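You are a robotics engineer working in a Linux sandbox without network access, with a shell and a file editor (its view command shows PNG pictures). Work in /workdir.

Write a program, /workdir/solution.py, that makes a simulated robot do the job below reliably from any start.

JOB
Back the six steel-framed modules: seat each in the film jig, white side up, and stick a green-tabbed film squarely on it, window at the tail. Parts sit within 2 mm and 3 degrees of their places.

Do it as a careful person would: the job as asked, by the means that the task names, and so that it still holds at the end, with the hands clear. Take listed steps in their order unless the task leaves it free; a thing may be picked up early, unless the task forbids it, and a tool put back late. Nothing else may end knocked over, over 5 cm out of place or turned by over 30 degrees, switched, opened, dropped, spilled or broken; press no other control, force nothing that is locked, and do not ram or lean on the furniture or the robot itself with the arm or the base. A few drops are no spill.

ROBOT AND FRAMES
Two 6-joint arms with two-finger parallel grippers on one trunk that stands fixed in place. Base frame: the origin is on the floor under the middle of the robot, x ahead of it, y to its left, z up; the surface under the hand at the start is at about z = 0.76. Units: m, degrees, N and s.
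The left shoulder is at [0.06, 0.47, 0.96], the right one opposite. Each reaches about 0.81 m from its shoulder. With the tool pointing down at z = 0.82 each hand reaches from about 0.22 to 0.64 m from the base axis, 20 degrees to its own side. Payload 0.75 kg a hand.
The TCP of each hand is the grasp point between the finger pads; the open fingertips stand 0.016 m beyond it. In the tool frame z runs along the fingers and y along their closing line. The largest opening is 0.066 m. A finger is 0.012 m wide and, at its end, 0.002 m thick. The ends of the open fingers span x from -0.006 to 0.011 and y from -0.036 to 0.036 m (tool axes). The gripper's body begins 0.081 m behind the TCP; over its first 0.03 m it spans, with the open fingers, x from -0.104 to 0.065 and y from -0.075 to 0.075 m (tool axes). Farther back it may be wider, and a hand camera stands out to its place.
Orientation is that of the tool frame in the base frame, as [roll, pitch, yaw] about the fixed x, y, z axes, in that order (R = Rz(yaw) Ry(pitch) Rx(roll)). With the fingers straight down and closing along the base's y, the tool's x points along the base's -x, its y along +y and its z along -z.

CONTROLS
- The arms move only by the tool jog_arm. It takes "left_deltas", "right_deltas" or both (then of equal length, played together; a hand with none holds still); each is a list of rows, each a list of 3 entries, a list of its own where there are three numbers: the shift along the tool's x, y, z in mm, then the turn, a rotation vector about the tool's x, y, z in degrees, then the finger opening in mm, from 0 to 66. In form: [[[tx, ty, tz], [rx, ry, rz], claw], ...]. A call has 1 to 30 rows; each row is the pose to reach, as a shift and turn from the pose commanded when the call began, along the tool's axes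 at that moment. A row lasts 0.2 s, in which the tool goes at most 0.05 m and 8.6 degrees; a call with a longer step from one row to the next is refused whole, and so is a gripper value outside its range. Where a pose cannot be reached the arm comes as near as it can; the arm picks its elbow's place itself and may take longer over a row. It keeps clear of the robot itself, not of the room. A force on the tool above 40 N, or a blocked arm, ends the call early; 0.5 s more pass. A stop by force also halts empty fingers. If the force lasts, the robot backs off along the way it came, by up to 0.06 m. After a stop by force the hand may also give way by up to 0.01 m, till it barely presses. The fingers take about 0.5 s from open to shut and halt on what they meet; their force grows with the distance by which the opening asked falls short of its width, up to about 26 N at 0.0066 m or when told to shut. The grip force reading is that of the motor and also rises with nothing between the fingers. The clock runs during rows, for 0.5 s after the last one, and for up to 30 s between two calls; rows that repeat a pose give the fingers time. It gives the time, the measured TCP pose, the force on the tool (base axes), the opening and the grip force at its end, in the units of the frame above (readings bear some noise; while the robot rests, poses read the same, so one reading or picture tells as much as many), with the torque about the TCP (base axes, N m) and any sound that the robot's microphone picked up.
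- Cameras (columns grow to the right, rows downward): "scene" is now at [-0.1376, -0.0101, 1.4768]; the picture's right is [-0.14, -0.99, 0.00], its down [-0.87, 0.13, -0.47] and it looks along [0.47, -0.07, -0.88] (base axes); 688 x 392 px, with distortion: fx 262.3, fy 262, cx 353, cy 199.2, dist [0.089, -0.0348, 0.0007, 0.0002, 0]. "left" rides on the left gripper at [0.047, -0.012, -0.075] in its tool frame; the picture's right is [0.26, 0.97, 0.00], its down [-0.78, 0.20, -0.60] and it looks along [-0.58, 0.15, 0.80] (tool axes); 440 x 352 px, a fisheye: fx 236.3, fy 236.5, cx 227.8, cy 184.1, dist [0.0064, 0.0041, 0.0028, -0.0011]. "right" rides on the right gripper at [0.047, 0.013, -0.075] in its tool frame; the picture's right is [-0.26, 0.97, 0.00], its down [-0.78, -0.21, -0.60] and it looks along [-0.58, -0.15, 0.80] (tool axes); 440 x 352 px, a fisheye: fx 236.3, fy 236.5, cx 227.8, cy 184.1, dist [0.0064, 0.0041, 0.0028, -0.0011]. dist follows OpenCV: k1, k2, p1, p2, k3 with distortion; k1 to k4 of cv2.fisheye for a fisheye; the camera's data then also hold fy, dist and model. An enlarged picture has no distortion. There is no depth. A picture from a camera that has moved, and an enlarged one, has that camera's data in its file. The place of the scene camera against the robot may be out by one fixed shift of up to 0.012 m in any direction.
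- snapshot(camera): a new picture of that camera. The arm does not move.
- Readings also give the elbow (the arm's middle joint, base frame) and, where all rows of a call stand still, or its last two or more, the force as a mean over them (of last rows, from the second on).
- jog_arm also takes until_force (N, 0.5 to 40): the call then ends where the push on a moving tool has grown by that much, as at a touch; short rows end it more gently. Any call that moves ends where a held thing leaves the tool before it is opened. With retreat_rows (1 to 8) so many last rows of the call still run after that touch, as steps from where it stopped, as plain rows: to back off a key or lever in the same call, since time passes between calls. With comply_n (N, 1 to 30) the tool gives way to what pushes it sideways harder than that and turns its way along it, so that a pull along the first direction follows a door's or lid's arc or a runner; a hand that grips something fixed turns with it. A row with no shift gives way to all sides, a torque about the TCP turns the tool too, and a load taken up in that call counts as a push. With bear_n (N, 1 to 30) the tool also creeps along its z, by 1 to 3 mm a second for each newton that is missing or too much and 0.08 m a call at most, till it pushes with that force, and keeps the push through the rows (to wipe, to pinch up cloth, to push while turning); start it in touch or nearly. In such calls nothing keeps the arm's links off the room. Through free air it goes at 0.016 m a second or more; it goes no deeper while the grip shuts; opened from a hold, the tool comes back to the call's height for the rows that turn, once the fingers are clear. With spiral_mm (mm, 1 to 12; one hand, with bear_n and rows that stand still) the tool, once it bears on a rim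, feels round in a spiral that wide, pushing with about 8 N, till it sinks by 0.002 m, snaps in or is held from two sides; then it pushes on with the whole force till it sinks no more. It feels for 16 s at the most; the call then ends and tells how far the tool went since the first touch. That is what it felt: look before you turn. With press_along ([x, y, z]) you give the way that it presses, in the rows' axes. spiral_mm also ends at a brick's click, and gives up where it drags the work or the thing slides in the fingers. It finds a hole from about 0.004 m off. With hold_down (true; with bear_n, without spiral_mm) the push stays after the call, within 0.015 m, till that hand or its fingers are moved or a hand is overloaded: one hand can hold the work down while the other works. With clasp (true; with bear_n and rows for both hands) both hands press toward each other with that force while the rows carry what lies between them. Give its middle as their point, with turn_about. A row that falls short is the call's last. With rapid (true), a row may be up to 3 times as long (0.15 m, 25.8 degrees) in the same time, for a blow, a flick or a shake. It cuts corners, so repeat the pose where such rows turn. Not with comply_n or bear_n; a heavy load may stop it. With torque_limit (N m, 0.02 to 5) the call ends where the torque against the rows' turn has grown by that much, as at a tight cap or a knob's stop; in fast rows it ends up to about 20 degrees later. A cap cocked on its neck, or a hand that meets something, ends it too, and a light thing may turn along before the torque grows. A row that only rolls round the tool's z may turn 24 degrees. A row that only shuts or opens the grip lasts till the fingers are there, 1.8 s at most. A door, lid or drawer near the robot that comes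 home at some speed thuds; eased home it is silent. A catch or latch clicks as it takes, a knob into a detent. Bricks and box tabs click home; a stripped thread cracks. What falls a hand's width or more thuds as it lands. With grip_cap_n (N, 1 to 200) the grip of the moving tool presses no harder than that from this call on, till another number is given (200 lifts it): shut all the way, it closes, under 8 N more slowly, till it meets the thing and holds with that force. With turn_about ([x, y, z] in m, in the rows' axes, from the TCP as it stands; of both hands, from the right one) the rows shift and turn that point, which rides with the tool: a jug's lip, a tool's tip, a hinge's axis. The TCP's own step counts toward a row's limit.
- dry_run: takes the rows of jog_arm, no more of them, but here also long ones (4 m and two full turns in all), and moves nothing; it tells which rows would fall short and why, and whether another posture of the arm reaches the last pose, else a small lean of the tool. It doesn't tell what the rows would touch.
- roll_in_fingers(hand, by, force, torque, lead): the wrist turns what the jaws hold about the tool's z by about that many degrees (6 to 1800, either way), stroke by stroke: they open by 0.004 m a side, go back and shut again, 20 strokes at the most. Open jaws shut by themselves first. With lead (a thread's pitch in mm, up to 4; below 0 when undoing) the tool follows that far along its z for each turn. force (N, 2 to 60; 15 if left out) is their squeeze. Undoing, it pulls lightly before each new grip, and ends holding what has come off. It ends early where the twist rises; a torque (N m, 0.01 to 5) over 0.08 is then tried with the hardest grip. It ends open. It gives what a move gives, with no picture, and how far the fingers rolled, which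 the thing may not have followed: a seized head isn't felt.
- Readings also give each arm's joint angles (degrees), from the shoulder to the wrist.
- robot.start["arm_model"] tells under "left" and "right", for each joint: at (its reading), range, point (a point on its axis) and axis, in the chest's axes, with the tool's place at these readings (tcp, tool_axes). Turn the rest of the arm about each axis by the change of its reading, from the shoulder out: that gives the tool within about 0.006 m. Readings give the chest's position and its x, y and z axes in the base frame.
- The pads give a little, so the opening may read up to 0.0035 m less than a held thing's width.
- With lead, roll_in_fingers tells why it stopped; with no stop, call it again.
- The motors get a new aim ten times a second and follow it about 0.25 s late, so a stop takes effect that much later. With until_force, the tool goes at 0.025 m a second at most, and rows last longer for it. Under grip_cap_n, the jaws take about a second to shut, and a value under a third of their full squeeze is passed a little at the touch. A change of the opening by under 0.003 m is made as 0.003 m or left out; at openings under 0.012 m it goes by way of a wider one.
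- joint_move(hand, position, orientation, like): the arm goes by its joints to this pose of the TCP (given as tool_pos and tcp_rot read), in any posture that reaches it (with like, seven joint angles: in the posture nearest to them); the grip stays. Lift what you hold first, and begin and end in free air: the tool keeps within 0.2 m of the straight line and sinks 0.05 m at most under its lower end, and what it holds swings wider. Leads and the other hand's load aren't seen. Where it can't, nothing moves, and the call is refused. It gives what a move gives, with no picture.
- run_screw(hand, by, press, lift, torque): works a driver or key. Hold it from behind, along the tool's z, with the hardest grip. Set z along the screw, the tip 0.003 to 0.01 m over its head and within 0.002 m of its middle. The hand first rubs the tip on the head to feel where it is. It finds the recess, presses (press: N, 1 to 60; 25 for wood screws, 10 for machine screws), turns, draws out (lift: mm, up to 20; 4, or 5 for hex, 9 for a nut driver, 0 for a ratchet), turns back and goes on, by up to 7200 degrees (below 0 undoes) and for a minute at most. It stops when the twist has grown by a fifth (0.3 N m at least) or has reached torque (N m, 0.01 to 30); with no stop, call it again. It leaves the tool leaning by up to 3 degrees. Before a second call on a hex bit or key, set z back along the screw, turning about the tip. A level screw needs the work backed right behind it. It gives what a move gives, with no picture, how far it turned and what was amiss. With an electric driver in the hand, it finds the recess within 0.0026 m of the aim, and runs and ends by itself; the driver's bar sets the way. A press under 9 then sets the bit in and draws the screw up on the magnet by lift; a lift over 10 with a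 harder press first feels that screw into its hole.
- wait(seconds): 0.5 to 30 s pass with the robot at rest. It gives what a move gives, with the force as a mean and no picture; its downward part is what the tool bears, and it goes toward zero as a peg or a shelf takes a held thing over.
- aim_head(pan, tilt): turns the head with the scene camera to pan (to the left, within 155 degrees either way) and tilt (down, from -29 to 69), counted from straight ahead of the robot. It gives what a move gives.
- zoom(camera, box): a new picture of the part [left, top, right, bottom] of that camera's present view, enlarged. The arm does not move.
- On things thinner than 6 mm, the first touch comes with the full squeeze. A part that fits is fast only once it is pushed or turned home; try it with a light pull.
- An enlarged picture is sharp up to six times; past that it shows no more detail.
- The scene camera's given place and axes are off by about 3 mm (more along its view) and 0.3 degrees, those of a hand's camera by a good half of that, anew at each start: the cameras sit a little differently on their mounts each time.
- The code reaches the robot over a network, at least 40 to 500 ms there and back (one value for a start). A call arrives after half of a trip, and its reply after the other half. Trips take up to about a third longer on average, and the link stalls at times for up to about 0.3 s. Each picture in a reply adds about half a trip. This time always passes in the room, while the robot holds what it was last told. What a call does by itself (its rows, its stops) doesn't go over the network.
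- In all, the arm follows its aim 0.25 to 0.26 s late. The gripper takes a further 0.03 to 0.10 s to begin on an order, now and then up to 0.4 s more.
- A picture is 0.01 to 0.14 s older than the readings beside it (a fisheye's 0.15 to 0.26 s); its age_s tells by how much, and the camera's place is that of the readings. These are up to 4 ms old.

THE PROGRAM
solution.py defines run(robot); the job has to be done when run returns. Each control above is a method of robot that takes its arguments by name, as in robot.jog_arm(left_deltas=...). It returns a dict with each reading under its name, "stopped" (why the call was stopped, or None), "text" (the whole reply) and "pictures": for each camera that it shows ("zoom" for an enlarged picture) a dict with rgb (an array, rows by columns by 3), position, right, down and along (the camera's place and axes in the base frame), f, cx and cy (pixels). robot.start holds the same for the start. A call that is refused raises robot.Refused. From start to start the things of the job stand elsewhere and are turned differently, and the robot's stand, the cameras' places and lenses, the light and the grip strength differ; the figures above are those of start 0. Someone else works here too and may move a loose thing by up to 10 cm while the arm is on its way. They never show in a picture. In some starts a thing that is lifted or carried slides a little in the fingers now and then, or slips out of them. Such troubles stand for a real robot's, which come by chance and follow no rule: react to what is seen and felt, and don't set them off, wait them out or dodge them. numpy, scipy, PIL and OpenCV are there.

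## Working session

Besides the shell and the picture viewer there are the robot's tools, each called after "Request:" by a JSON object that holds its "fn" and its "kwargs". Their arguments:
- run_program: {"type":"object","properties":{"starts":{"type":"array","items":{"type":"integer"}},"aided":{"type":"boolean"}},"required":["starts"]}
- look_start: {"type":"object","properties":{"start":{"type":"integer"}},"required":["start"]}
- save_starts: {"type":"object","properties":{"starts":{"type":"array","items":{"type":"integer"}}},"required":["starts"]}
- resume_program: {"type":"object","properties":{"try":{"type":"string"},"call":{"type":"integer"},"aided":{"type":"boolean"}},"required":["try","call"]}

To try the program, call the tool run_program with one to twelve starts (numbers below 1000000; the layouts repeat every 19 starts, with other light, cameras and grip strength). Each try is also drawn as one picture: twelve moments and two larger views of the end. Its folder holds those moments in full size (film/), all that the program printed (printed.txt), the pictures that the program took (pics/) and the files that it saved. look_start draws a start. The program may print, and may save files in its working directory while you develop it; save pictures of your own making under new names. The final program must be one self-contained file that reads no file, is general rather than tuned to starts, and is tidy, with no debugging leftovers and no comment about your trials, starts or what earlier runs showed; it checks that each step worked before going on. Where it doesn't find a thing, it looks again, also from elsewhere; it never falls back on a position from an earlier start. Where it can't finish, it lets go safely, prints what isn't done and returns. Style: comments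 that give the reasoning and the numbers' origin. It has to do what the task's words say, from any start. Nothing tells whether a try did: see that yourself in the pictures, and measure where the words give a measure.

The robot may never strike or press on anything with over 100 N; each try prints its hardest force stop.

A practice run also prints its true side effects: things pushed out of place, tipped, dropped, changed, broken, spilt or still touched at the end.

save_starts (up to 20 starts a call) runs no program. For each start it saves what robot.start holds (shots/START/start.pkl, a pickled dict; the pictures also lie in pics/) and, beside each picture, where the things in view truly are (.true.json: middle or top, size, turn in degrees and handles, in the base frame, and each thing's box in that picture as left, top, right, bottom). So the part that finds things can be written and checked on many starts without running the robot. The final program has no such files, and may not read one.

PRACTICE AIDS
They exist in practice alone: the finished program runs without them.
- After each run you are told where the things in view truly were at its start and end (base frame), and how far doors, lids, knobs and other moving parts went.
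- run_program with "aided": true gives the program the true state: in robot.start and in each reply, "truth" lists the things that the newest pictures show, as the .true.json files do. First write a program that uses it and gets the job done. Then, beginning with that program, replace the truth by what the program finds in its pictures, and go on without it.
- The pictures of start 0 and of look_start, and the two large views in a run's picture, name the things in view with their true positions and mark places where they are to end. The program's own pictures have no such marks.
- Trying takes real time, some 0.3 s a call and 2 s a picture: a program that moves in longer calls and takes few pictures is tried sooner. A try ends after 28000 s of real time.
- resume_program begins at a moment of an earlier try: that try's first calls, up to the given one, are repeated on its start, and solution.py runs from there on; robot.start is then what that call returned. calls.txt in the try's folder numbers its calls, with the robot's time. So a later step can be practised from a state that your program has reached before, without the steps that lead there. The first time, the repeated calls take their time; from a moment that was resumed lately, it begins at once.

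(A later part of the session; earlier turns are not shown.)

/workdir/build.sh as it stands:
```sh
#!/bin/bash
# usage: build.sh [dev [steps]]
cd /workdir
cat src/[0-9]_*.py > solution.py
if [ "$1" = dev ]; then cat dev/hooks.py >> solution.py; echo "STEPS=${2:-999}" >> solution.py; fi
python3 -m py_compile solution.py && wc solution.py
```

Request:
{"fn": "run_program", "kwargs": {"starts": [76,77,78,79,80,81,82,83,84,85,86,87], "aided": false}}

```text
start 76: the program ran to its end; ended at 872 s after 784 calls; force stops 0; side effects: none; picture: runs/043_start76/film.png
truly, at the start (base frame, m): steel-framed module middle [0.344, 0.325, 0.779], turned -1.0 degrees; green-tabbed film middle [0.361, -0.214, 0.783], turned -136.0 degrees; steel-framed module middle [0.347, 0.241, 0.779], turned 0.0 degrees; green-tabbed film middle [0.374, -0.322, 0.784], turned 0.0 degrees; steel-framed module middle [0.351, 0.158, 0.779], turned 5.0 degrees; green-tabbed film middle [0.318, -0.408, 0.784], turned -146.0 degrees; steel-framed module middle [0.45, 0.342, 0.779], turned -177.0 degrees; green-tabbed film middle [0.462, -0.259, 0.784], turned 0.0 degrees; steel-framed module middle [0.453, 0.258, 0.779], turned 179.0 degrees; green-tabbed film middle [0.519, -0.352, 0.784], turned 118.0 degrees; steel-framed module middle [0.457, 0.174, 0.779], turned -178.0 degrees; green-tabbed film middle [0.463, -0.463, 0.777], turned -65.0 degrees; module holder middle [0.4, 0.25, 0.768], turned -88.0 degrees; gel pick-up stick middle [0.582, 0.105, 0.822], turned 90.0 degrees; fresh backing film middle [0.561, 0.185, 0.761], turned 88.0 degrees; fresh backing film middle [0.564, 0.257, 0.761], turned 88.0 degrees
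truly, at the end (base frame, m): steel-framed module middle [0.368, -0.144, 0.784], turned 0.0 degrees; green-tabbed film middle [0.357, -0.05, 0.795], turned 0.0 degrees; steel-framed module middle [0.474, -0.056, 0.784], turned 0.0 degrees; green-tabbed film middle [0.463, -0.051, 0.795], turned 0.0 degrees; steel-framed module middle [0.474, -0.144, 0.784], turned 0.0 degrees; green-tabbed film middle [0.358, 0.037, 0.795], turned 0.0 degrees; steel-framed module middle [0.368, 0.032, 0.784], turned 0.0 degrees; green-tabbed film middle [0.463, 0.039, 0.795], turned 0.0 degrees; steel-framed module middle [0.368, -0.056, 0.784], turned 0.0 degrees; green-tabbed film middle [0.358, -0.138, 0.795], turned 0.0 degrees; steel-framed module middle [0.474, 0.032, 0.784], turned 0.0 degrees; green-tabbed film middle [0.463, -0.139, 0.795], turned 0.0 degrees; spent liner middle [0.45, 0.541, 0.761], its own corners [[0.526, 0.424, 0.762], [0.542, 0.645, 0.763], [0.374, 0.657, 0.76], [0.358, 0.436, 0.765]], 100% lying open; spent liner middle [0.459, 0.529, 0.761], its own corners [[0.458, 0.389, 0.763], [0.594, 0.565, 0.762], [0.461, 0.667, 0.77], [0.325, 0.492, 0.76]], 100% lying open; spent liner middle [0.475, 0.515, 0.76], its own corners [[0.514, 0.381, 0.76], [0.593, 0.588, 0.761], [0.436, 0.649, 0.761], [0.357, 0.441, 0.76]], 100% lying open; module holder middle [0.4, 0.25, 0.768], turned -88.0 degrees
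truly, parts that move: tweezer leaf turns from 5 (shut) to 0 (open) degrees: 5 at the start, 5 to 5 on the way, 5 at the end
All six modules are seated and backed.

start 77: the program ran to its end; ended at 1063 s after 808 calls; force stops 0; side effects: none; picture: runs/043_start77/film.png
truly, at the start (base frame, m): steel-framed module middle [0.346, 0.277, 0.779], turned -4.0 degrees; green-tabbed film middle [0.362, -0.287, 0.784], turned -106.0 degrees; steel-framed module middle [0.346, 0.193, 0.779], turned -2.0 degrees; green-tabbed film middle [0.374, -0.372, 0.784], turned 0.0 degrees; steel-framed module middle [0.346, 0.11, 0.779], turned 2.0 degrees; green-tabbed film middle [0.315, -0.488, 0.783], turned 10.0 degrees; steel-framed module middle [0.453, 0.289, 0.779], turned -180.0 degrees; green-tabbed film middle [0.462, -0.309, 0.784], turned 0.0 degrees; steel-framed module middle [0.452, 0.205, 0.779], turned 176.0 degrees; green-tabbed film middle [0.462, -0.372, 0.784], turned 0.0 degrees; steel-framed module middle [0.452, 0.121, 0.779], turned 179.0 degrees; green-tabbed film middle [0.462, -0.435, 0.784], turned 0.0 degrees; module holder middle [0.399, 0.199, 0.768], turned -90.0 degrees; gel pick-up stick middle [0.582, 0.055, 0.822], turned 90.0 degrees; fresh backing film middle [0.561, 0.135, 0.761], turned 88.0 degrees; picker stand middle [0.582, 0.055, 0.777], turned 90.0 degrees
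truly, at the end (base frame, m): steel-framed module middle [0.368, -0.018, 0.784], turned 0.0 degrees; green-tabbed film middle [0.358, -0.188, 0.795], turned 0.0 degrees; steel-framed module middle [0.474, -0.194, 0.784], turned 0.0 degrees; green-tabbed film middle [0.357, -0.1, 0.795], turned 0.0 degrees; steel-framed module middle [0.368, -0.106, 0.784], turned 0.0 degrees; green-tabbed film middle [0.358, -0.012, 0.795], turned 0.0 degrees; steel-framed module middle [0.475, -0.018, 0.784], turned 1.0 degrees; green-tabbed film middle [0.464, -0.189, 0.795], turned 0.0 degrees; steel-framed module middle [0.368, -0.194, 0.784], turned 0.0 degrees; green-tabbed film middle [0.464, -0.1, 0.795], turned 0.0 degrees; steel-framed module middle [0.474, -0.106, 0.784], turned 0.0 degrees; green-tabbed film middle [0.465, -0.012, 0.795], turned 1.0 degrees; spent liner middle [0.45, 0.491, 0.761], its own corners [[0.526, 0.374, 0.762], [0.542, 0.595, 0.763], [0.374, 0.607, 0.76], [0.358, 0.386, 0.765]], 100% lying open; spent liner middle [0.459, 0.479, 0.761], its own corners [[0.458, 0.339, 0.763], [0.594, 0.515, 0.762], [0.461, 0.617, 0.77], [0.325, 0.442, 0.76]], 100% lying open; spent liner middle [0.475, 0.465, 0.76], its own corners [[0.514, 0.331, 0.76], [0.593, 0.538, 0.761], [0.436, 0.599, 0.761], [0.357, 0.391, 0.76]], 100% lying open; module holder middle [0.399, 0.199, 0.768], turned -90.0 degrees
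truly, parts that move: tweezer leaf turns from 5 (shut) to 0 (open) degrees: 5 at the start, 5 to 5 on the way, 5 at the end
stopped in row 19 (left hand): the held thing left the tool; the commanded pose is now the measured one; looking again
All six modules are seated and backed.

start 78: the program ran to its end; ended at 1457 s after 1330 calls; force stops 0; side effects: none; picture: runs/043_start78/film.png
truly, at the start (base frame, m): steel-framed module middle [0.513, 0.331, 0.779], turned -5.0 degrees; green-tabbed film middle [0.524, -0.259, 0.784], turned 0.0 degrees; steel-framed module middle [0.51, 0.247, 0.779], turned -4.0 degrees; green-tabbed film middle [0.524, -0.322, 0.784], turned 0.0 degrees; steel-framed module middle [0.509, 0.164, 0.779], turned 1.0 degrees; green-tabbed film middle [0.509, -0.47, 0.769], turned -46.0 degrees; steel-framed module middle [0.619, 0.34, 0.779], turned 179.0 degrees; green-tabbed film middle [0.612, -0.259, 0.784], turned 0.0 degrees; steel-framed module middle [0.617, 0.257, 0.779], turned 175.0 degrees; green-tabbed film middle [0.612, -0.322, 0.784], turned 0.0 degrees; steel-framed module middle [0.615, 0.173, 0.779], turned 178.0 degrees; green-tabbed film middle [0.611, -0.44, 0.779], turned -91.0 degrees; module holder middle [0.564, 0.252, 0.768], turned -92.0 degrees
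truly, at the end (base frame, m): steel-framed module middle [0.518, 0.032, 0.784], turned 0.0 degrees; green-tabbed film middle [0.613, 0.038, 0.795], turned 0.0 degrees; steel-framed module middle [0.518, -0.144, 0.784], turned 1.0 degrees; green-tabbed film middle [0.508, -0.137, 0.795], turned 0.0 degrees; steel-framed module middle [0.624, 0.032, 0.784], turned 0.0 degrees; green-tabbed film middle [0.614, -0.05, 0.795], turned -1.0 degrees; steel-framed module middle [0.624, -0.056, 0.784], turned 0.0 degrees; green-tabbed film middle [0.614, -0.138, 0.795], turned 0.0 degrees; steel-framed module middle [0.625, -0.144, 0.784], turned 0.0 degrees; green-tabbed film middle [0.508, 0.038, 0.795], turned 0.0 degrees; steel-framed module middle [0.518, -0.056, 0.784], turned 0.0 degrees; green-tabbed film middle [0.507, -0.049, 0.795], turned 0.0 degrees; spent liner middle [0.6, 0.541, 0.761], its own corners [[0.676, 0.424, 0.762], [0.692, 0.645, 0.763], [0.524, 0.657, 0.76], [0.508, 0.436, 0.765]], 100% lying open; spent liner middle [0.609, 0.529, 0.761], its own corners [[0.608, 0.389, 0.763], [0.744, 0.565, 0.762], [0.611, 0.667, 0.77], [0.475, 0.492, 0.76]], 100% lying open; module holder middle [0.564, 0.252, 0.768], turned -92.0 degrees; spent liner middle [0.625, 0.515, 0.76], its own corners [[0.664, 0.381, 0.76], [0.743, 0.588, 0.761], [0.586, 0.649, 0.761], [0.507, 0.441, 0.76]], 100% lying open
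truly, parts that move: tweezer leaf turns from 5 (shut) to 0 (open) degrees: 5 at the start, 5 to 5 on the way, 5 at the end
the module in nest 3 does not seem to be seated; looking again
a module is held fast; looking again
a module is held fast; looking again
stopped in row 5 (left hand): the held thing left the tool; the commanded pose is now the measured one; looking again
a module is held fast; looking again
a module is held fast; looking again
a module is held fast; looking again
All six modules are seated and backed.

start 79: the program ran to its end; ended at 937 s after 698 calls; force stops 0; side effects: none; picture: runs/043_start79/film.png
truly, at the start (base frame, m): steel-framed module middle [0.295, 0.415, 0.779], turned -2.0 degrees; green-tabbed film middle [0.274, -0.124, 0.783], turned -169.0 degrees; steel-framed module middle [0.297, 0.331, 0.779], turned 0.0 degrees; green-tabbed film middle [0.287, -0.258, 0.784], turned -12.0 degrees; steel-framed module middle [0.3, 0.248, 0.779], turned 4.0 degrees; green-tabbed film middle [0.277, -0.345, 0.783], turned 175.0 degrees; steel-framed module middle [0.401, 0.43, 0.779], turned -178.0 degrees; green-tabbed film middle [0.412, -0.159, 0.784], turned 0.0 degrees; steel-framed module middle [0.404, 0.347, 0.779], turned 178.0 degrees; green-tabbed film middle [0.412, -0.222, 0.784], turned 0.0 degrees; steel-framed module middle [0.406, 0.263, 0.779], turned -179.0 degrees; green-tabbed film middle [0.4, -0.33, 0.782], turned 5.0 degrees; gel pick-up stick middle [0.532, 0.205, 0.822], turned 90.0 degrees; module holder middle [0.351, 0.339, 0.768], turned -88.0 degrees; picker stand middle [0.532, 0.205, 0.777], turned 90.0 degrees; fresh backing film middle [0.511, 0.285, 0.761],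 turned 88.0 degrees
truly, at the end (base frame, m): steel-framed module middle [0.424, 0.132, 0.784], turned 0.0 degrees; green-tabbed film middle [0.414, 0.137, 0.795], turned 0.0 degrees; steel-framed module middle [0.318, 0.132, 0.784], turned 0.0 degrees; green-tabbed film middle [0.308, -0.037, 0.795], turned 0.0 degrees; steel-framed module middle [0.318, 0.044, 0.784], turned 0.0 degrees; green-tabbed film middle [0.308, 0.138, 0.795], turned 0.0 degrees; steel-framed module middle [0.318, -0.044, 0.784], turned 0.0 degrees; green-tabbed film middle [0.414, -0.038, 0.795], turned 0.0 degrees; steel-framed module middle [0.424, -0.044, 0.784], turned 0.0 degrees; green-tabbed film middle [0.307, 0.05, 0.795], turned 0.0 degrees; steel-framed module middle [0.424, 0.044, 0.784], turned 0.0 degrees; green-tabbed film middle [0.414, 0.05, 0.795], turned 0.0 degrees; module holder middle [0.351, 0.339, 0.768], turned -88.0 degrees; spent liner middle [0.425, 0.615, 0.76], its own corners [[0.463, 0.481, 0.76], [0.543, 0.689, 0.761], [0.386, 0.749, 0.761], [0.307, 0.542, 0.76]], 100% lying open; spent liner middle [0.409, 0.629, 0.761], its own corners [[0.408, 0.49, 0.763], [0.544, 0.665, 0.762], [0.41, 0.767, 0.77], [0.275, 0.592, 0.76]], 100% lying open; spent liner middle [0.4, 0.641, 0.761], its own corners [[0.476, 0.524, 0.762], [0.492, 0.745, 0.763], [0.324, 0.758, 0.76], [0.308, 0.536, 0.765]], 100% lying open
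truly, parts that move: tweezer leaf turns from 5 (shut) to 0 (open) degrees: 5 at the start, 5 to 5 on the way, 5 at the end
the module can't be put down as it is held; looking again
All six modules are seated and backed.

start 80: the program ran to its end; ended at 940 s after 840 calls; force stops 0; side effects: none; picture: runs/043_start80/film.png
truly, at the start (base frame, m): steel-framed module middle [0.404, 0.364, 0.779], turned -6.0 degrees; green-tabbed film middle [0.389, -0.163, 0.784], turned 95.0 degrees; steel-framed module middle [0.4, 0.28, 0.779], turned -5.0 degrees; green-tabbed film middle [0.424, -0.272, 0.784], turned 0.0 degrees; steel-framed module middle [0.397, 0.197, 0.779], turned 0.0 degrees; green-tabbed film middle [0.368, -0.392, 0.783], turned -26.0 degrees; steel-framed module middle [0.51, 0.371, 0.779], turned 178.0 degrees; green-tabbed film middle [0.512, -0.209, 0.784], turned 0.0 degrees; steel-framed module middle [0.507, 0.288, 0.779], turned 174.0 degrees; green-tabbed film middle [0.512, -0.272, 0.784], turned 0.0 degrees; steel-framed module middle [0.503, 0.204, 0.779], turned 177.0 degrees; green-tabbed film middle [0.49, -0.378, 0.783], turned 27.0 degrees; module holder middle [0.453, 0.284, 0.768], turned -93.0 degrees; gel pick-up stick middle [0.632, 0.155, 0.822], turned 90.0 degrees; tweezer leaf middle [0.632, 0.022, 0.767], turned to 5.0 degrees (shut 5.0, open 0.0); plastic tweezers middle [0.632, 0.028, 0.762], turned 90.0 degrees
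truly, at the end (base frame, m): steel-framed module middle [0.418, -0.006, 0.784], turned 0.0 degrees; green-tabbed film middle [0.407, 0.088, 0.795], turned 0.0 degrees; steel-framed module middle [0.418, 0.082, 0.784], turned 0.0 degrees; green-tabbed film middle [0.407, 0.001, 0.795], turned 0.0 degrees; steel-framed module middle [0.524, -0.006, 0.784], turned 0.0 degrees; green-tabbed film middle [0.408, -0.088, 0.795], turned 1.0 degrees; steel-framed module middle [0.418, -0.094, 0.784], turned 1.0 degrees; green-tabbed film middle [0.514, 0.088, 0.795], turned 0.0 degrees; steel-framed module middle [0.524, 0.082, 0.784], turned 0.0 degrees; green-tabbed film middle [0.513, 0.001, 0.795], turned 0.0 degrees; steel-framed module middle [0.525, -0.094, 0.784], turned 1.0 degrees; green-tabbed film middle [0.515, -0.087, 0.795], turned 1.0 degrees; module holder middle [0.453, 0.284, 0.768], turned -93.0 degrees; spent liner middle [0.5, 0.591, 0.761], its own corners [[0.576, 0.474, 0.762], [0.592, 0.695, 0.763], [0.424, 0.708, 0.76], [0.408, 0.486, 0.765]], 100% lying open; spent liner middle [0.509, 0.579, 0.761], its own corners [[0.508, 0.44, 0.763], [0.644, 0.615, 0.762], [0.51, 0.717, 0.77], [0.375, 0.542, 0.76]], 100% lying open; spent liner middle [0.525, 0.565, 0.76], its own corners [[0.563, 0.431, 0.76], [0.643, 0.639, 0.761], [0.486, 0.699, 0.761], [0.407, 0.492, 0.76]], 100% lying open
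truly, parts that move: tweezer leaf turns from 5 (shut) to 0 (open) degrees: 5 at the start, 5 to 5 on the way, 5 at the end
All six modules are seated and backed.

start 81: the program ran to its end; ended at 921 s after 803 calls; force stops 0; side effects: none; picture: runs/043_start81/film.png
truly, at the start (base frame, m): steel-framed module middle [0.392, 0.32, 0.779], turned 0.0 degrees; green-tabbed film middle [0.424, -0.259, 0.784], turned 0.0 degrees; steel-framed module middle [0.398, 0.236, 0.779], turned 2.0 degrees; green-tabbed film middle [0.424, -0.322, 0.784], turned 0.0 degrees; steel-framed module middle [0.404, 0.153, 0.779], turned 6.0 degrees; green-tabbed film middle [0.424, -0.385, 0.784], turned 0.0 degrees; steel-framed module middle [0.498, 0.339, 0.779], turned -176.0 degrees; green-tabbed film middle [0.572, -0.197, 0.783], turned 132.0 degrees; steel-framed module middle [0.503, 0.256, 0.779], turned -180.0 degrees; green-tabbed film middle [0.512, -0.322, 0.784], turned 0.0 degrees; steel-framed module middle [0.508, 0.172, 0.779], turned -177.0 degrees; green-tabbed film middle [0.512, -0.385, 0.784], turned 0.0 degrees; module holder middle [0.451, 0.246, 0.768], turned -86.0 degrees; tweezer leaf middle [0.632, -0.028, 0.767], turned to 5.0 degrees (shut 5.0, open 0.0); plastic tweezers middle [0.632, -0.022, 0.762], turned 90.0 degrees; fresh backing film middle [0.642, -0.407, 0.761], turned 93.0 degrees
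truly, at the end (base frame, m): steel-framed module middle [0.418, 0.032, 0.784], turned 0.0 degrees; green-tabbed film middle [0.407, -0.05, 0.795], turned 0.0 degrees; steel-framed module middle [0.524, -0.144, 0.784], turned 0.0 degrees; green-tabbed film middle [0.513, 0.038, 0.795], turned 0.0 degrees; steel-framed module middle [0.418, -0.056, 0.784], turned 0.0 degrees; green-tabbed film middle [0.408, 0.038, 0.795], turned 0.0 degrees; steel-framed module middle [0.524, 0.032, 0.784], turned 0.0 degrees; green-tabbed film middle [0.407, -0.138, 0.795], turned 0.0 degrees; steel-framed module middle [0.418, -0.144, 0.784], turned 0.0 degrees; green-tabbed film middle [0.515, -0.05, 0.795], turned 0.0 degrees; steel-framed module middle [0.524, -0.056, 0.784], turned 0.0 degrees; green-tabbed film middle [0.513, -0.138, 0.795], turned 0.0 degrees; spent liner middle [0.5, 0.541, 0.761], its own corners [[0.576, 0.424, 0.762], [0.592, 0.645, 0.763], [0.424, 0.657, 0.76], [0.408, 0.436, 0.765]], 100% lying open; spent liner middle [0.509, 0.529, 0.761], its own corners [[0.508, 0.389, 0.763], [0.644, 0.565, 0.762], [0.511, 0.667, 0.77], [0.375, 0.492, 0.76]], 100% lying open; spent liner middle [0.525, 0.515, 0.76], its own corners [[0.564, 0.381, 0.76], [0.643, 0.588, 0.761], [0.486, 0.649, 0.761], [0.407, 0.441, 0.76]], 100% lying open; module holder middle [0.451, 0.246, 0.768], turned -86.0 degrees
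truly, parts that move: tweezer leaf turns from 5 (shut) to 0 (open) degrees: 5 at the start, 5 to 5 on the way, 5 at the end
All six modules are seated and backed.

start 82: the program ran to its end; ended at 1024 s after 773 calls; force stops 0; side effects: none; picture: runs/043_start82/film.png
truly, at the start (base frame, m): steel-framed module middle [0.411, 0.323, 0.779], turned -5.0 degrees; green-tabbed film middle [0.424, -0.259, 0.784], turned 0.0 degrees; steel-framed module middle [0.408, 0.24, 0.779], turned -4.0 degrees; green-tabbed film middle [0.424, -0.322, 0.784], turned 0.0 degrees; steel-framed module middle [0.407, 0.156, 0.779], turned 1.0 degrees; green-tabbed film middle [0.386, -0.45, 0.783], turned 88.0 degrees; steel-framed module middle [0.517, 0.333, 0.779], turned 179.0 degrees; green-tabbed film middle [0.512, -0.259, 0.784], turned 0.0 degrees; steel-framed module middle [0.515, 0.25, 0.779], turned 175.0 degrees; green-tabbed film middle [0.512, -0.322, 0.784], turned 0.0 degrees; steel-framed module middle [0.513, 0.165, 0.779], turned 178.0 degrees; green-tabbed film middle [0.575, -0.442, 0.783], turned -37.0 degrees; module holder middle [0.462, 0.245, 0.768], turned -92.0 degrees; gel pick-up stick middle [0.632, 0.105, 0.822], turned 90.0 degrees
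truly, at the end (base frame, m): steel-framed module middle [0.418, 0.032, 0.784], turned 0.0 degrees; green-tabbed film middle [0.409, -0.049, 0.795], turned 0.0 degrees; steel-framed module middle [0.418, -0.144, 0.784], turned 0.0 degrees; green-tabbed film middle [0.408, -0.138, 0.795], turned 0.0 degrees; steel-framed module middle [0.418, -0.056, 0.784], turned 0.0 degrees; green-tabbed film middle [0.407, 0.038, 0.795], turned 0.0 degrees; steel-framed module middle [0.524, 0.032, 0.784], turned 0.0 degrees; green-tabbed film middle [0.514, -0.138, 0.795], turned -1.0 degrees; steel-framed module middle [0.524, -0.144, 0.784], turned 0.0 degrees; green-tabbed film middle [0.513, 0.038, 0.795], turned 0.0 degrees; steel-framed module middle [0.524, -0.056, 0.784], turned 0.0 degrees; green-tabbed film middle [0.513, -0.05, 0.795], turned -1.0 degrees; spent liner middle [0.5, 0.541, 0.761], its own corners [[0.576, 0.424, 0.762], [0.592, 0.645, 0.763], [0.424, 0.657, 0.76], [0.408, 0.436, 0.765]], 100% lying open; spent liner middle [0.509, 0.529, 0.761], its own corners [[0.508, 0.389, 0.763], [0.644, 0.565, 0.762], [0.511, 0.667, 0.77], [0.375, 0.492, 0.76]], 100% lying open; spent liner middle [0.525, 0.515, 0.76], its own corners [[0.564, 0.381, 0.76], [0.643, 0.588, 0.761], [0.486, 0.649, 0.761], [0.407, 0.441, 0.76]], 100% lying open; module holder middle [0.462, 0.245, 0.768], turned -92.0 degrees
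truly, parts that move: tweezer leaf turns from 5 (shut) to 0 (open) degrees: 5 at the start, 5 to 5 on the way, 5 at the end
the module in nest 2 does not seem to be seated; looking again
the module in nest 4 does not seem to be seated; looking again
the module in nest 1 does not seem to be seated; looking again
All six modules are seated and backed.

start 83: the program ran to its end; ended at 1217 s after 1113 calls; force stops 2, the hardest at 40 N; side effects: none; picture: runs/043_start83/film.png
truly, at the start (base frame, m): steel-framed module middle [0.448, 0.462, 0.779], turned -5.0 degrees; green-tabbed film middle [0.431, -0.052, 0.783], turned 9.0 degrees; steel-framed module middle [0.445, 0.378, 0.779], turned -4.0 degrees; green-tabbed film middle [0.474, -0.172, 0.784], turned 0.0 degrees; steel-framed module middle [0.443, 0.295, 0.779], turned 0.0 degrees; green-tabbed film middle [0.469, -0.264, 0.784], turned 92.0 degrees; steel-framed module middle [0.554, 0.471, 0.779], turned 179.0 degrees; green-tabbed film middle [0.62, -0.053, 0.783], turned 48.0 degrees; steel-framed module middle [0.552, 0.388, 0.779], turned 175.0 degrees; green-tabbed film middle [0.562, -0.172, 0.784], turned 0.0 degrees; steel-framed module middle [0.549, 0.304, 0.779], turned 178.0 degrees; green-tabbed film middle [0.562, -0.235, 0.784], turned 0.0 degrees; module holder middle [0.498, 0.383, 0.768], turned -92.0 degrees; gel pick-up stick middle [0.682, 0.255, 0.822], turned 90.0 degrees; fresh backing film middle [0.661, 0.335, 0.761], turned 88.0 degrees; fresh backing film middle [0.664, 0.407, 0.761], turned 88.0 degrees
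truly, at the end (base frame, m): steel-framed module middle [0.574, 0.006, 0.784], turned 0.0 degrees; green-tabbed film middle [0.458, 0.188, 0.795], turned -1.0 degrees; steel-framed module middle [0.468, 0.006, 0.784], turned 0.0 degrees; green-tabbed film middle [0.564, 0.1, 0.795], turned 0.0 degrees; steel-framed module middle [0.468, 0.182, 0.784], turned 0.0 degrees; green-tabbed film middle [0.563, 0.012, 0.795], turned 0.0 degrees; steel-framed module middle [0.574, 0.182, 0.784], turned 0.0 degrees; green-tabbed film middle [0.563, 0.188, 0.795], turned 0.0 degrees; steel-framed module middle [0.574, 0.094, 0.784], turned 0.0 degrees; green-tabbed film middle [0.457, 0.1, 0.795], turned 0.0 degrees; steel-framed module middle [0.468, 0.094, 0.784], turned 0.0 degrees; green-tabbed film middle [0.457, 0.011, 0.795], turned 0.0 degrees; module holder middle [0.498, 0.383, 0.768], turned -92.0 degrees; spent liner middle [0.559, 0.679, 0.761], its own corners [[0.558, 0.539, 0.763], [0.694, 0.715, 0.762], [0.561, 0.817, 0.77], [0.425, 0.642, 0.76]], 100% lying open; spent liner middle [0.55, 0.691, 0.761], its own corners [[0.626, 0.574, 0.762], [0.642, 0.795, 0.763], [0.474, 0.807, 0.76], [0.458, 0.586, 0.765]], 100% lying open; spent liner middle [0.575, 0.665, 0.76], its own corners [[0.614, 0.531, 0.76], [0.693, 0.738, 0.761], [0.536, 0.799, 0.761], [0.457, 0.591, 0.76]], 100% lying open
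truly, parts that move: tweezer leaf turns from 5 (shut) to 0 (open) degrees: 5 at the start, 5 to 5 on the way, 5 at the end
the film is not in the fingers as it should be; looking again
stopped in row 5 (right hand): the force on the tool passed its limit at 40 N (the readings are from after the stop); the commanded pose is now the measured one; looking again
the module in nest 4 does not seem to be seated; looking again
a film is held fast; looking again
All six modules are seated and backed.

start 84: the program ran to its end; ended at 774 s after 647 calls; force stops 0; side effects: none; picture: runs/043_start84/film.png
truly, at the start (base frame, m): steel-framed module middle [0.36, 0.415, 0.779], turned -5.0 degrees; green-tabbed film middle [0.358, -0.13, 0.784], turned -76.0 degrees; steel-framed module middle [0.358, 0.331, 0.779], turned -3.0 degrees; green-tabbed film middle [0.374, -0.222, 0.784], turned 0.0 degrees; steel-framed module middle [0.357, 0.248, 0.779], turned 1.0 degrees; green-tabbed film middle [0.363, -0.34, 0.783], turned 116.0 degrees; steel-framed module middle [0.466, 0.426, 0.779], turned 179.0 degrees; green-tabbed film middle [0.48, -0.116, 0.784], turned 15.0 degrees; steel-framed module middle [0.465, 0.342, 0.779], turned 176.0 degrees; green-tabbed film middle [0.492, -0.236, 0.784], turned 0.0 degrees; steel-framed module middle [0.463, 0.258, 0.779], turned 178.0 degrees; green-tabbed film middle [0.511, -0.326, 0.783], turned -163.0 degrees; module holder middle [0.412, 0.337, 0.768], turned -91.0 degrees; gel pick-up stick middle [0.582, 0.205, 0.822], turned 90.0 degrees; picker stand middle [0.582, 0.205, 0.777], turned 90.0 degrees; fresh backing film middle [0.561, 0.285, 0.761], turned 88.0 degrees
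truly, at the end (base frame, m): steel-framed module middle [0.368, 0.132, 0.784], turned 0.0 degrees; green-tabbed film middle [0.358, 0.05, 0.795], turned 0.0 degrees; steel-framed module middle [0.368, 0.044, 0.784], turned 0.0 degrees; green-tabbed film middle [0.357, -0.038, 0.795], turned 0.0 degrees; steel-framed module middle [0.474, -0.044, 0.784], turned 0.0 degrees; green-tabbed film middle [0.358, 0.138, 0.795], turned 0.0 degrees; steel-framed module middle [0.368, -0.044, 0.784], turned 0.0 degrees; green-tabbed film middle [0.464, 0.138, 0.795], turned 0.0 degrees; steel-framed module middle [0.474, 0.044, 0.784], turned 0.0 degrees; green-tabbed film middle [0.463, -0.037, 0.795], turned 0.0 degrees; steel-framed module middle [0.474, 0.132, 0.784], turned 0.0 degrees; green-tabbed film middle [0.464, 0.05, 0.795], turned 0.0 degrees; module holder middle [0.412, 0.337, 0.768], turned -91.0 degrees; spent liner middle [0.459, 0.629, 0.761], its own corners [[0.458, 0.49, 0.763], [0.594, 0.665, 0.762], [0.46, 0.767, 0.77], [0.325, 0.592, 0.76]], 100% lying open; spent liner middle [0.475, 0.615, 0.76], its own corners [[0.513, 0.481, 0.76], [0.593, 0.689, 0.761], [0.436, 0.749, 0.761], [0.357, 0.542, 0.76]], 100% lying open; spent liner middle [0.45, 0.641, 0.761], its own corners [[0.526, 0.524, 0.762], [0.542, 0.745, 0.763], [0.374, 0.758, 0.76], [0.358, 0.536, 0.765]], 100% lying open
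truly, parts that move: tweezer leaf turns from 5 (shut) to 0 (open) degrees: 5 at the start, 5 to 5 on the way, 5 at the end
All six modules are seated and backed.

start 85: the program ran to its end; ended at 899 s after 747 calls; force stops 0; side effects: none; picture: runs/043_start85/film.png
truly, at the start (base frame, m): steel-framed module middle [0.4, 0.326, 0.779], turned -5.0 degrees; green-tabbed film middle [0.408, -0.205, 0.784], turned -172.0 degrees; steel-framed module middle [0.397, 0.242, 0.779], turned -4.0 degrees; green-tabbed film middle [0.367, -0.306, 0.783], turned 171.0 degrees; steel-framed module middle [0.394, 0.159, 0.779], turned 0.0 degrees; green-tabbed film middle [0.366, -0.401, 0.783], turned -154.0 degrees; steel-framed module middle [0.506, 0.335, 0.779], turned 179.0 degrees; green-tabbed film middle [0.512, -0.259, 0.784], turned 0.0 degrees; steel-framed module middle [0.504, 0.252, 0.779], turned 175.0 degrees; green-tabbed film middle [0.512, -0.322, 0.784], turned 0.0 degrees; steel-framed module middle [0.501, 0.168, 0.779], turned 177.0 degrees; green-tabbed film middle [0.521, -0.421, 0.784], turned 94.0 degrees; module holder middle [0.45, 0.247, 0.768], turned -92.0 degrees; tweezer leaf middle [0.632, -0.028, 0.767], turned to 5.0 degrees (shut 5.0, open 0.0); plastic tweezers middle [0.632, -0.022, 0.762], turned 90.0 degrees; gel pick-up stick middle [0.632, 0.105, 0.822], turned 90.0 degrees
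truly, at the end (base frame, m): steel-framed module middle [0.418, 0.032, 0.784], turned 0.0 degrees; green-tabbed film middle [0.408, -0.049, 0.795], turned 0.0 degrees; steel-framed module middle [0.418, -0.144, 0.784], turned 0.0 degrees; green-tabbed film middle [0.409, 0.038, 0.795], turned 0.0 degrees; steel-framed module middle [0.418, -0.056, 0.784], turned 0.0 degrees; green-tabbed film middle [0.408, -0.137, 0.795], turned 0.0 degrees; steel-framed module middle [0.524, 0.032, 0.784], turned 0.0 degrees; green-tabbed film middle [0.513, -0.05, 0.795], turned 0.0 degrees; steel-framed module middle [0.524, -0.144, 0.784], turned 0.0 degrees; green-tabbed film middle [0.514, 0.038, 0.795], turned 0.0 degrees; steel-framed module middle [0.524, -0.056, 0.784], turned 0.0 degrees; green-tabbed film middle [0.514, -0.138, 0.795], turned 0.0 degrees; spent liner middle [0.5, 0.541, 0.761], its own corners [[0.576, 0.424, 0.762], [0.592, 0.645, 0.763], [0.424, 0.658, 0.76], [0.408, 0.436, 0.765]], 100% lying open; spent liner middle [0.509, 0.529, 0.761], its own corners [[0.508, 0.39, 0.763], [0.644, 0.565, 0.762], [0.51, 0.667, 0.77], [0.375, 0.492, 0.76]], 100% lying open; spent liner middle [0.525, 0.515, 0.76], its own corners [[0.563, 0.381, 0.76], [0.643, 0.589, 0.761], [0.486, 0.649, 0.761], [0.407, 0.442, 0.76]], 100% lying open; module holder middle [0.45, 0.247, 0.768], turned -92.0 degrees
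truly, parts that move: tweezer leaf turns from 5 (shut) to 0 (open) degrees: 5 at the start, 5 to 5 on the way, 5 at the end
All six modules are seated and backed.

start 86: the program ran to its end; ended at 1115 s after 805 calls; force stops 0; side effects: none; picture: runs/043_start86/film.png
truly, at the start (base frame, m): steel-framed module middle [0.402, 0.363, 0.779], turned -1.0 degrees; green-tabbed film middle [0.376, -0.182, 0.783], turned -84.0 degrees; steel-framed module middle [0.405, 0.279, 0.779], turned 0.0 degrees; green-tabbed film middle [0.424, -0.272, 0.784], turned 0.0 degrees; steel-framed module middle [0.409, 0.196, 0.779], turned 5.0 degrees; green-tabbed film middle [0.366, -0.356, 0.783], turned 171.0 degrees; steel-framed module middle [0.508, 0.379, 0.779], turned -177.0 degrees; green-tabbed film middle [0.506, -0.17, 0.784], turned 161.0 degrees; steel-framed module middle [0.511, 0.296, 0.779], turned 179.0 degrees; green-tabbed film middle [0.54, -0.255, 0.784], turned -3.0 degrees; steel-framed module middle [0.514, 0.212, 0.779], turned -178.0 degrees; green-tabbed film middle [0.477, -0.389, 0.78], turned -46.0 degrees; module holder middle [0.458, 0.287, 0.768], turned -88.0 degrees; gel pick-up stick middle [0.632, 0.155, 0.822], turned 90.0 degrees; fresh backing film middle [0.611, 0.235, 0.761], turned 88.0 degrees; picker stand middle [0.632, 0.155, 0.777], turned 90.0 degrees
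truly, at the end (base frame, m): steel-framed module middle [0.418, 0.082, 0.784], turned 0.0 degrees; green-tabbed film middle [0.407, 0.0, 0.795], turned 0.0 degrees; steel-framed module middle [0.418, -0.006, 0.784], turned 0.0 degrees; green-tabbed film middle [0.514, 0.088, 0.795], turned 0.0 degrees; steel-framed module middle [0.524, -0.006, 0.784], turned 0.0 degrees; green-tabbed film middle [0.407, 0.088, 0.795], turned -1.0 degrees; steel-framed module middle [0.524, -0.094, 0.784], turned 0.0 degrees; green-tabbed film middle [0.408, -0.089, 0.795], turned 0.0 degrees; steel-framed module middle [0.418, -0.094, 0.784], turned 0.0 degrees; green-tabbed film middle [0.513, 0.0, 0.795], turned 0.0 degrees; steel-framed module middle [0.524, 0.082, 0.784], turned 0.0 degrees; green-tabbed film middle [0.514, -0.089, 0.795], turned 0.0 degrees; module holder middle [0.458, 0.287, 0.768], turned -88.0 degrees; spent liner middle [0.5, 0.591, 0.761], its own corners [[0.576, 0.474, 0.762], [0.592, 0.695, 0.763], [0.424, 0.707, 0.76], [0.408, 0.486, 0.765]], 100% lying open; spent liner middle [0.509, 0.579, 0.761], its own corners [[0.508, 0.439, 0.763], [0.644, 0.615, 0.762], [0.511, 0.717, 0.77], [0.375, 0.542, 0.76]], 100% lying open; spent liner middle [0.525, 0.565, 0.76], its own corners [[0.564, 0.431, 0.76], [0.643, 0.638, 0.761], [0.486, 0.699, 0.761], [0.407, 0.491, 0.76]], 100% lying open
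truly, parts that move: tweezer leaf turns from 5 (shut) to 0 (open) degrees: 5 at the start, 5 to 5 on the way, 5 at the end
the film can't be put down as it is held; looking again
All six modules are seated and backed.

start 87: the program ran to its end; ended at 908 s after 845 calls; force stops 0; side effects: none; picture: runs/043_start87/film.png
truly, at the start (base frame, m): steel-framed module middle [0.414, 0.469, 0.779], turned -3.0 degrees; green-tabbed film middle [0.424, -0.109, 0.784], turned 0.0 degrees; steel-framed module middle [0.415, 0.386, 0.779], turned -2.0 degrees; green-tabbed film middle [0.424, -0.172, 0.784], turned 0.0 degrees; steel-framed module middle [0.415, 0.302, 0.779], turned 2.0 degrees; green-tabbed film middle [0.394, -0.285, 0.784], turned 107.0 degrees; steel-framed module middle [0.521, 0.482, 0.779], turned -179.0 degrees; green-tabbed film middle [0.512, -0.109, 0.784], turned 0.0 degrees; steel-framed module middle [0.521, 0.399, 0.779], turned 177.0 degrees; green-tabbed film middle [0.512, -0.172, 0.784], turned 0.0 degrees; steel-framed module middle [0.521, 0.314, 0.779], turned 179.0 degrees; green-tabbed film middle [0.526, -0.253, 0.784], turned -28.0 degrees; module holder middle [0.468, 0.392, 0.768], turned -90.0 degrees; gel pick-up stick middle [0.632, 0.255, 0.822], turned 90.0 degrees; fresh backing film middle [0.611, 0.335, 0.761], turned 88.0 degrees; fresh backing film middle [0.614, 0.407, 0.761], turned 88.0 degrees
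truly, at the end (base frame, m): steel-framed module middle [0.418, 0.182, 0.784], turned 0.0 degrees; green-tabbed film middle [0.514, 0.188, 0.795], turned 0.0 degrees; steel-framed module middle [0.524, 0.094, 0.784], turned 0.0 degrees; green-tabbed film middle [0.407, 0.188, 0.795], turned 0.0 degrees; steel-framed module middle [0.524, 0.006, 0.784], turned 0.0 degrees; green-tabbed film middle [0.408, 0.101, 0.795], turned 0.0 degrees; steel-framed module middle [0.418, 0.094, 0.784], turned 0.0 degrees; green-tabbed film middle [0.514, 0.012, 0.795], turned 0.0 degrees; steel-framed module middle [0.524, 0.182, 0.784], turned 0.0 degrees; green-tabbed film middle [0.514, 0.1, 0.795], turned 0.0 degrees; steel-framed module middle [0.418, 0.006, 0.784], turned 0.0 degrees; green-tabbed film middle [0.407, 0.012, 0.795], turned 0.0 degrees; module holder middle [0.468, 0.392, 0.768], turned -90.0 degrees; fresh backing film middle [0.614, 0.407, 0.761], turned 88.0 degrees; spent liner middle [0.509, 0.679, 0.761], its own corners [[0.508, 0.54, 0.763], [0.644, 0.715, 0.762], [0.51, 0.817, 0.77], [0.375, 0.642, 0.76]], 100% lying open; fresh backing film middle [0.616, 0.479, 0.761], turned 88.0 degrees
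truly, parts that move: tweezer leaf turns from 5 (shut) to 0 (open) degrees: 5 at the start, 5 to 5 on the way, 5 at the end
the module in nest 3 does not seem to be seated; looking again
the film in nest 6 does not seem to be seated; looking again
All six modules are seated and backed.
```

```bash
cd /workdir; cp solution.py old/solution_final1.py; cp -r src old/src_final1; head -5 runs/043_start83/calls.txt | cut -c1-250; grep -n -i "stop\|force" runs/043_start83/calls.txt | cut -c1-250 | head; ls runs/043_start83/pics | wc -l; ls runs/043_start83/pics | head -8
```

```text
1 1.4 s joint_move
2 3.2 s joint_move
3 4.5 s aim_head
4 4.7 s snapshot
5 4.9 s zoom
316
000_left.json
000_left.png
000_right.json
000_right.png
000_scene.json
000_scene.png
004_scene.json
004_scene.png
```

View /workdir/runs/043_start83/film.png

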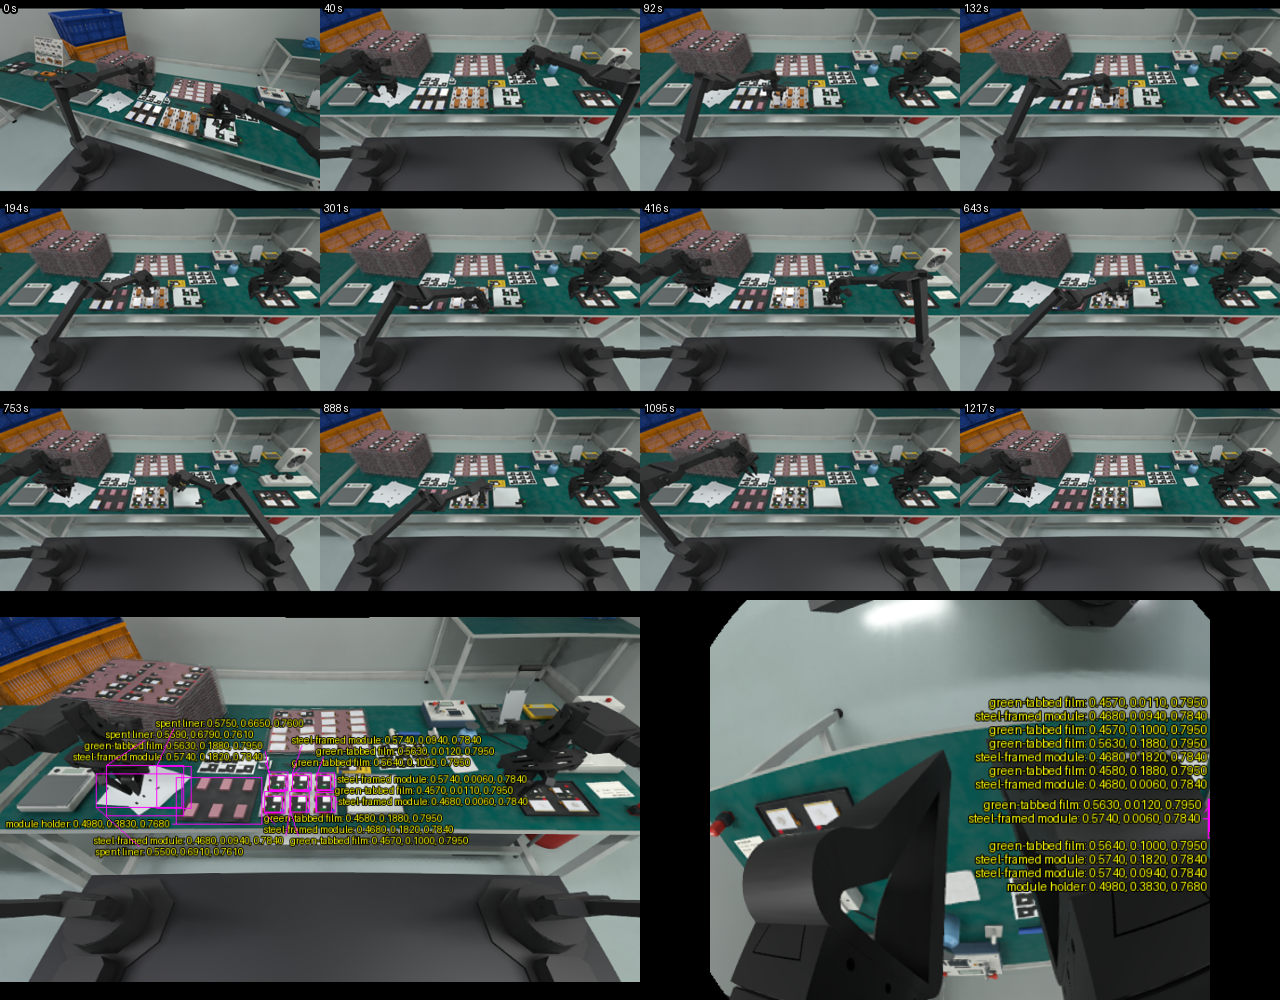

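```bash
cd /workdir && ./build.sh dev
```

```text
  2161  13341 109005 solution.py
```

Request:
{"fn": "run_program", "kwargs": {"starts": [83,78], "aided": false}}

```text
start 83: the program ran to its end; ended at 1073 s after 941 calls; force stops 0; side effects: none; picture: runs/044_start83/film.png
truly, at the start (base frame, m): steel-framed module middle [0.448, 0.462, 0.779], turned -5.0 degrees; green-tabbed film middle [0.431, -0.052, 0.783], turned 9.0 degrees; steel-framed module middle [0.445, 0.378, 0.779], turned -4.0 degrees; green-tabbed film middle [0.474, -0.172, 0.784], turned 0.0 degrees; steel-framed module middle [0.443, 0.295, 0.779], turned 0.0 degrees; green-tabbed film middle [0.469, -0.264, 0.784], turned 92.0 degrees; steel-framed module middle [0.554, 0.471, 0.779], turned 179.0 degrees; green-tabbed film middle [0.62, -0.053, 0.783], turned 48.0 degrees; steel-framed module middle [0.552, 0.388, 0.779], turned 175.0 degrees; green-tabbed film middle [0.562, -0.172, 0.784], turned 0.0 degrees; steel-framed module middle [0.549, 0.304, 0.779], turned 178.0 degrees; green-tabbed film middle [0.562, -0.235, 0.784], turned 0.0 degrees; module holder middle [0.498, 0.383, 0.768], turned -92.0 degrees; gel pick-up stick middle [0.682, 0.255, 0.822], turned 90.0 degrees; fresh backing film middle [0.661, 0.335, 0.761], turned 88.0 degrees; fresh backing film middle [0.664, 0.407, 0.761], turned 88.0 degrees
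truly, at the end (base frame, m): steel-framed module middle [0.574, 0.006, 0.784], turned 0.0 degrees; green-tabbed film middle [0.564, 0.188, 0.795], turned 0.0 degrees; steel-framed module middle [0.468, 0.006, 0.784], turned 1.0 degrees; green-tabbed film middle [0.564, 0.1, 0.795], turned 0.0 degrees; steel-framed module middle [0.468, 0.182, 0.784], turned 0.0 degrees; green-tabbed film middle [0.563, 0.012, 0.795], turned -1.0 degrees; steel-framed module middle [0.574, 0.094, 0.784], turned 0.0 degrees; green-tabbed film middle [0.459, 0.189, 0.795], turned 0.0 degrees; steel-framed module middle [0.574, 0.182, 0.784], turned 0.0 degrees; green-tabbed film middle [0.457, 0.099, 0.795], turned 0.0 degrees; steel-framed module middle [0.468, 0.094, 0.784], turned 0.0 degrees; green-tabbed film middle [0.457, 0.012, 0.795], turned 0.0 degrees; module holder middle [0.498, 0.383, 0.768], turned -92.0 degrees; spent liner middle [0.559, 0.679, 0.761], its own corners [[0.558, 0.539, 0.763], [0.694, 0.715, 0.762], [0.561, 0.817, 0.77], [0.425, 0.642, 0.76]], 100% lying open; spent liner middle [0.55, 0.691, 0.761], its own corners [[0.626, 0.574, 0.762], [0.642, 0.795, 0.763], [0.474, 0.807, 0.76], [0.458, 0.586, 0.765]], 100% lying open; spent liner middle [0.575, 0.665, 0.76], its own corners [[0.614, 0.531, 0.76], [0.693, 0.738, 0.761], [0.536, 0.799, 0.761], [0.457, 0.591, 0.76]], 100% lying open
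truly, parts that move: tweezer leaf turns from 5 (shut) to 0 (open) degrees: 5 at the start, 5 to 5 on the way, 5 at the end
stopped in row 7 (left hand): the held thing left the tool; the commanded pose is now the measured one; looking again
stopped in row 7 (right hand): the held thing left the tool; the commanded pose is now the measured one; looking again
the module in nest 4 does not seem to be seated; looking again
All six modules are seated and backed.

start 78: the program ran to its end; ended at 1208 s after 1089 calls; force stops 1, the hardest at 40 N; side effects: none; picture: runs/044_start78/film.png
truly, at the start (base frame, m): steel-framed module middle [0.513, 0.331, 0.779], turned -5.0 degrees; green-tabbed film middle [0.524, -0.259, 0.784], turned 0.0 degrees; steel-framed module middle [0.51, 0.247, 0.779], turned -4.0 degrees; green-tabbed film middle [0.524, -0.322, 0.784], turned 0.0 degrees; steel-framed module middle [0.509, 0.164, 0.779], turned 1.0 degrees; green-tabbed film middle [0.509, -0.47, 0.769], turned -46.0 degrees; steel-framed module middle [0.619, 0.34, 0.779], turned 179.0 degrees; green-tabbed film middle [0.612, -0.259, 0.784], turned 0.0 degrees; steel-framed module middle [0.617, 0.257, 0.779], turned 175.0 degrees; green-tabbed film middle [0.612, -0.322, 0.784], turned 0.0 degrees; steel-framed module middle [0.615, 0.173, 0.779], turned 178.0 degrees; green-tabbed film middle [0.611, -0.44, 0.779], turned -91.0 degrees; module holder middle [0.564, 0.252, 0.768], turned -92.0 degrees
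truly, at the end (base frame, m): steel-framed module middle [0.518, -0.144, 0.784], turned 0.0 degrees; green-tabbed film middle [0.614, 0.038, 0.795], turned 0.0 degrees; steel-framed module middle [0.518, 0.032, 0.784], turned 0.0 degrees; green-tabbed film middle [0.508, 0.038, 0.795], turned 0.0 degrees; steel-framed module middle [0.624, 0.032, 0.784], turned 0.0 degrees; green-tabbed film middle [0.507, -0.049, 0.795], turned 0.0 degrees; steel-framed module middle [0.624, -0.144, 0.784], turned 0.0 degrees; green-tabbed film middle [0.614, -0.05, 0.795], turned 0.0 degrees; steel-framed module middle [0.624, -0.056, 0.784], turned 0.0 degrees; green-tabbed film middle [0.613, -0.138, 0.795], turned 1.0 degrees; steel-framed module middle [0.518, -0.056, 0.784], turned 0.0 degrees; green-tabbed film middle [0.507, -0.138, 0.795], turned 0.0 degrees; spent liner middle [0.6, 0.541, 0.761], its own corners [[0.676, 0.424, 0.762], [0.692, 0.645, 0.763], [0.524, 0.657, 0.76], [0.508, 0.436, 0.765]], 100% lying open; spent liner middle [0.609, 0.529, 0.761], its own corners [[0.608, 0.389, 0.763], [0.744, 0.565, 0.762], [0.611, 0.667, 0.77], [0.475, 0.492, 0.76]], 100% lying open; module holder middle [0.564, 0.252, 0.768], turned -92.0 degrees; spent liner middle [0.625, 0.515, 0.76], its own corners [[0.664, 0.381, 0.76], [0.743, 0.588, 0.761], [0.586, 0.649, 0.761], [0.507, 0.441, 0.76]], 100% lying open
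truly, parts that move: tweezer leaf turns from 5 (shut) to 0 (open) degrees: 5 at the start, 5 to 5 on the way, 5 at the end
stopped in row 2 (right hand): the force on the tool passed its limit at 40 N (the readings are from after the stop); the commanded pose is now the measured one; looking again
the module in nest 5 does not seem to be seated; looking again
All six modules are seated and backed.
```

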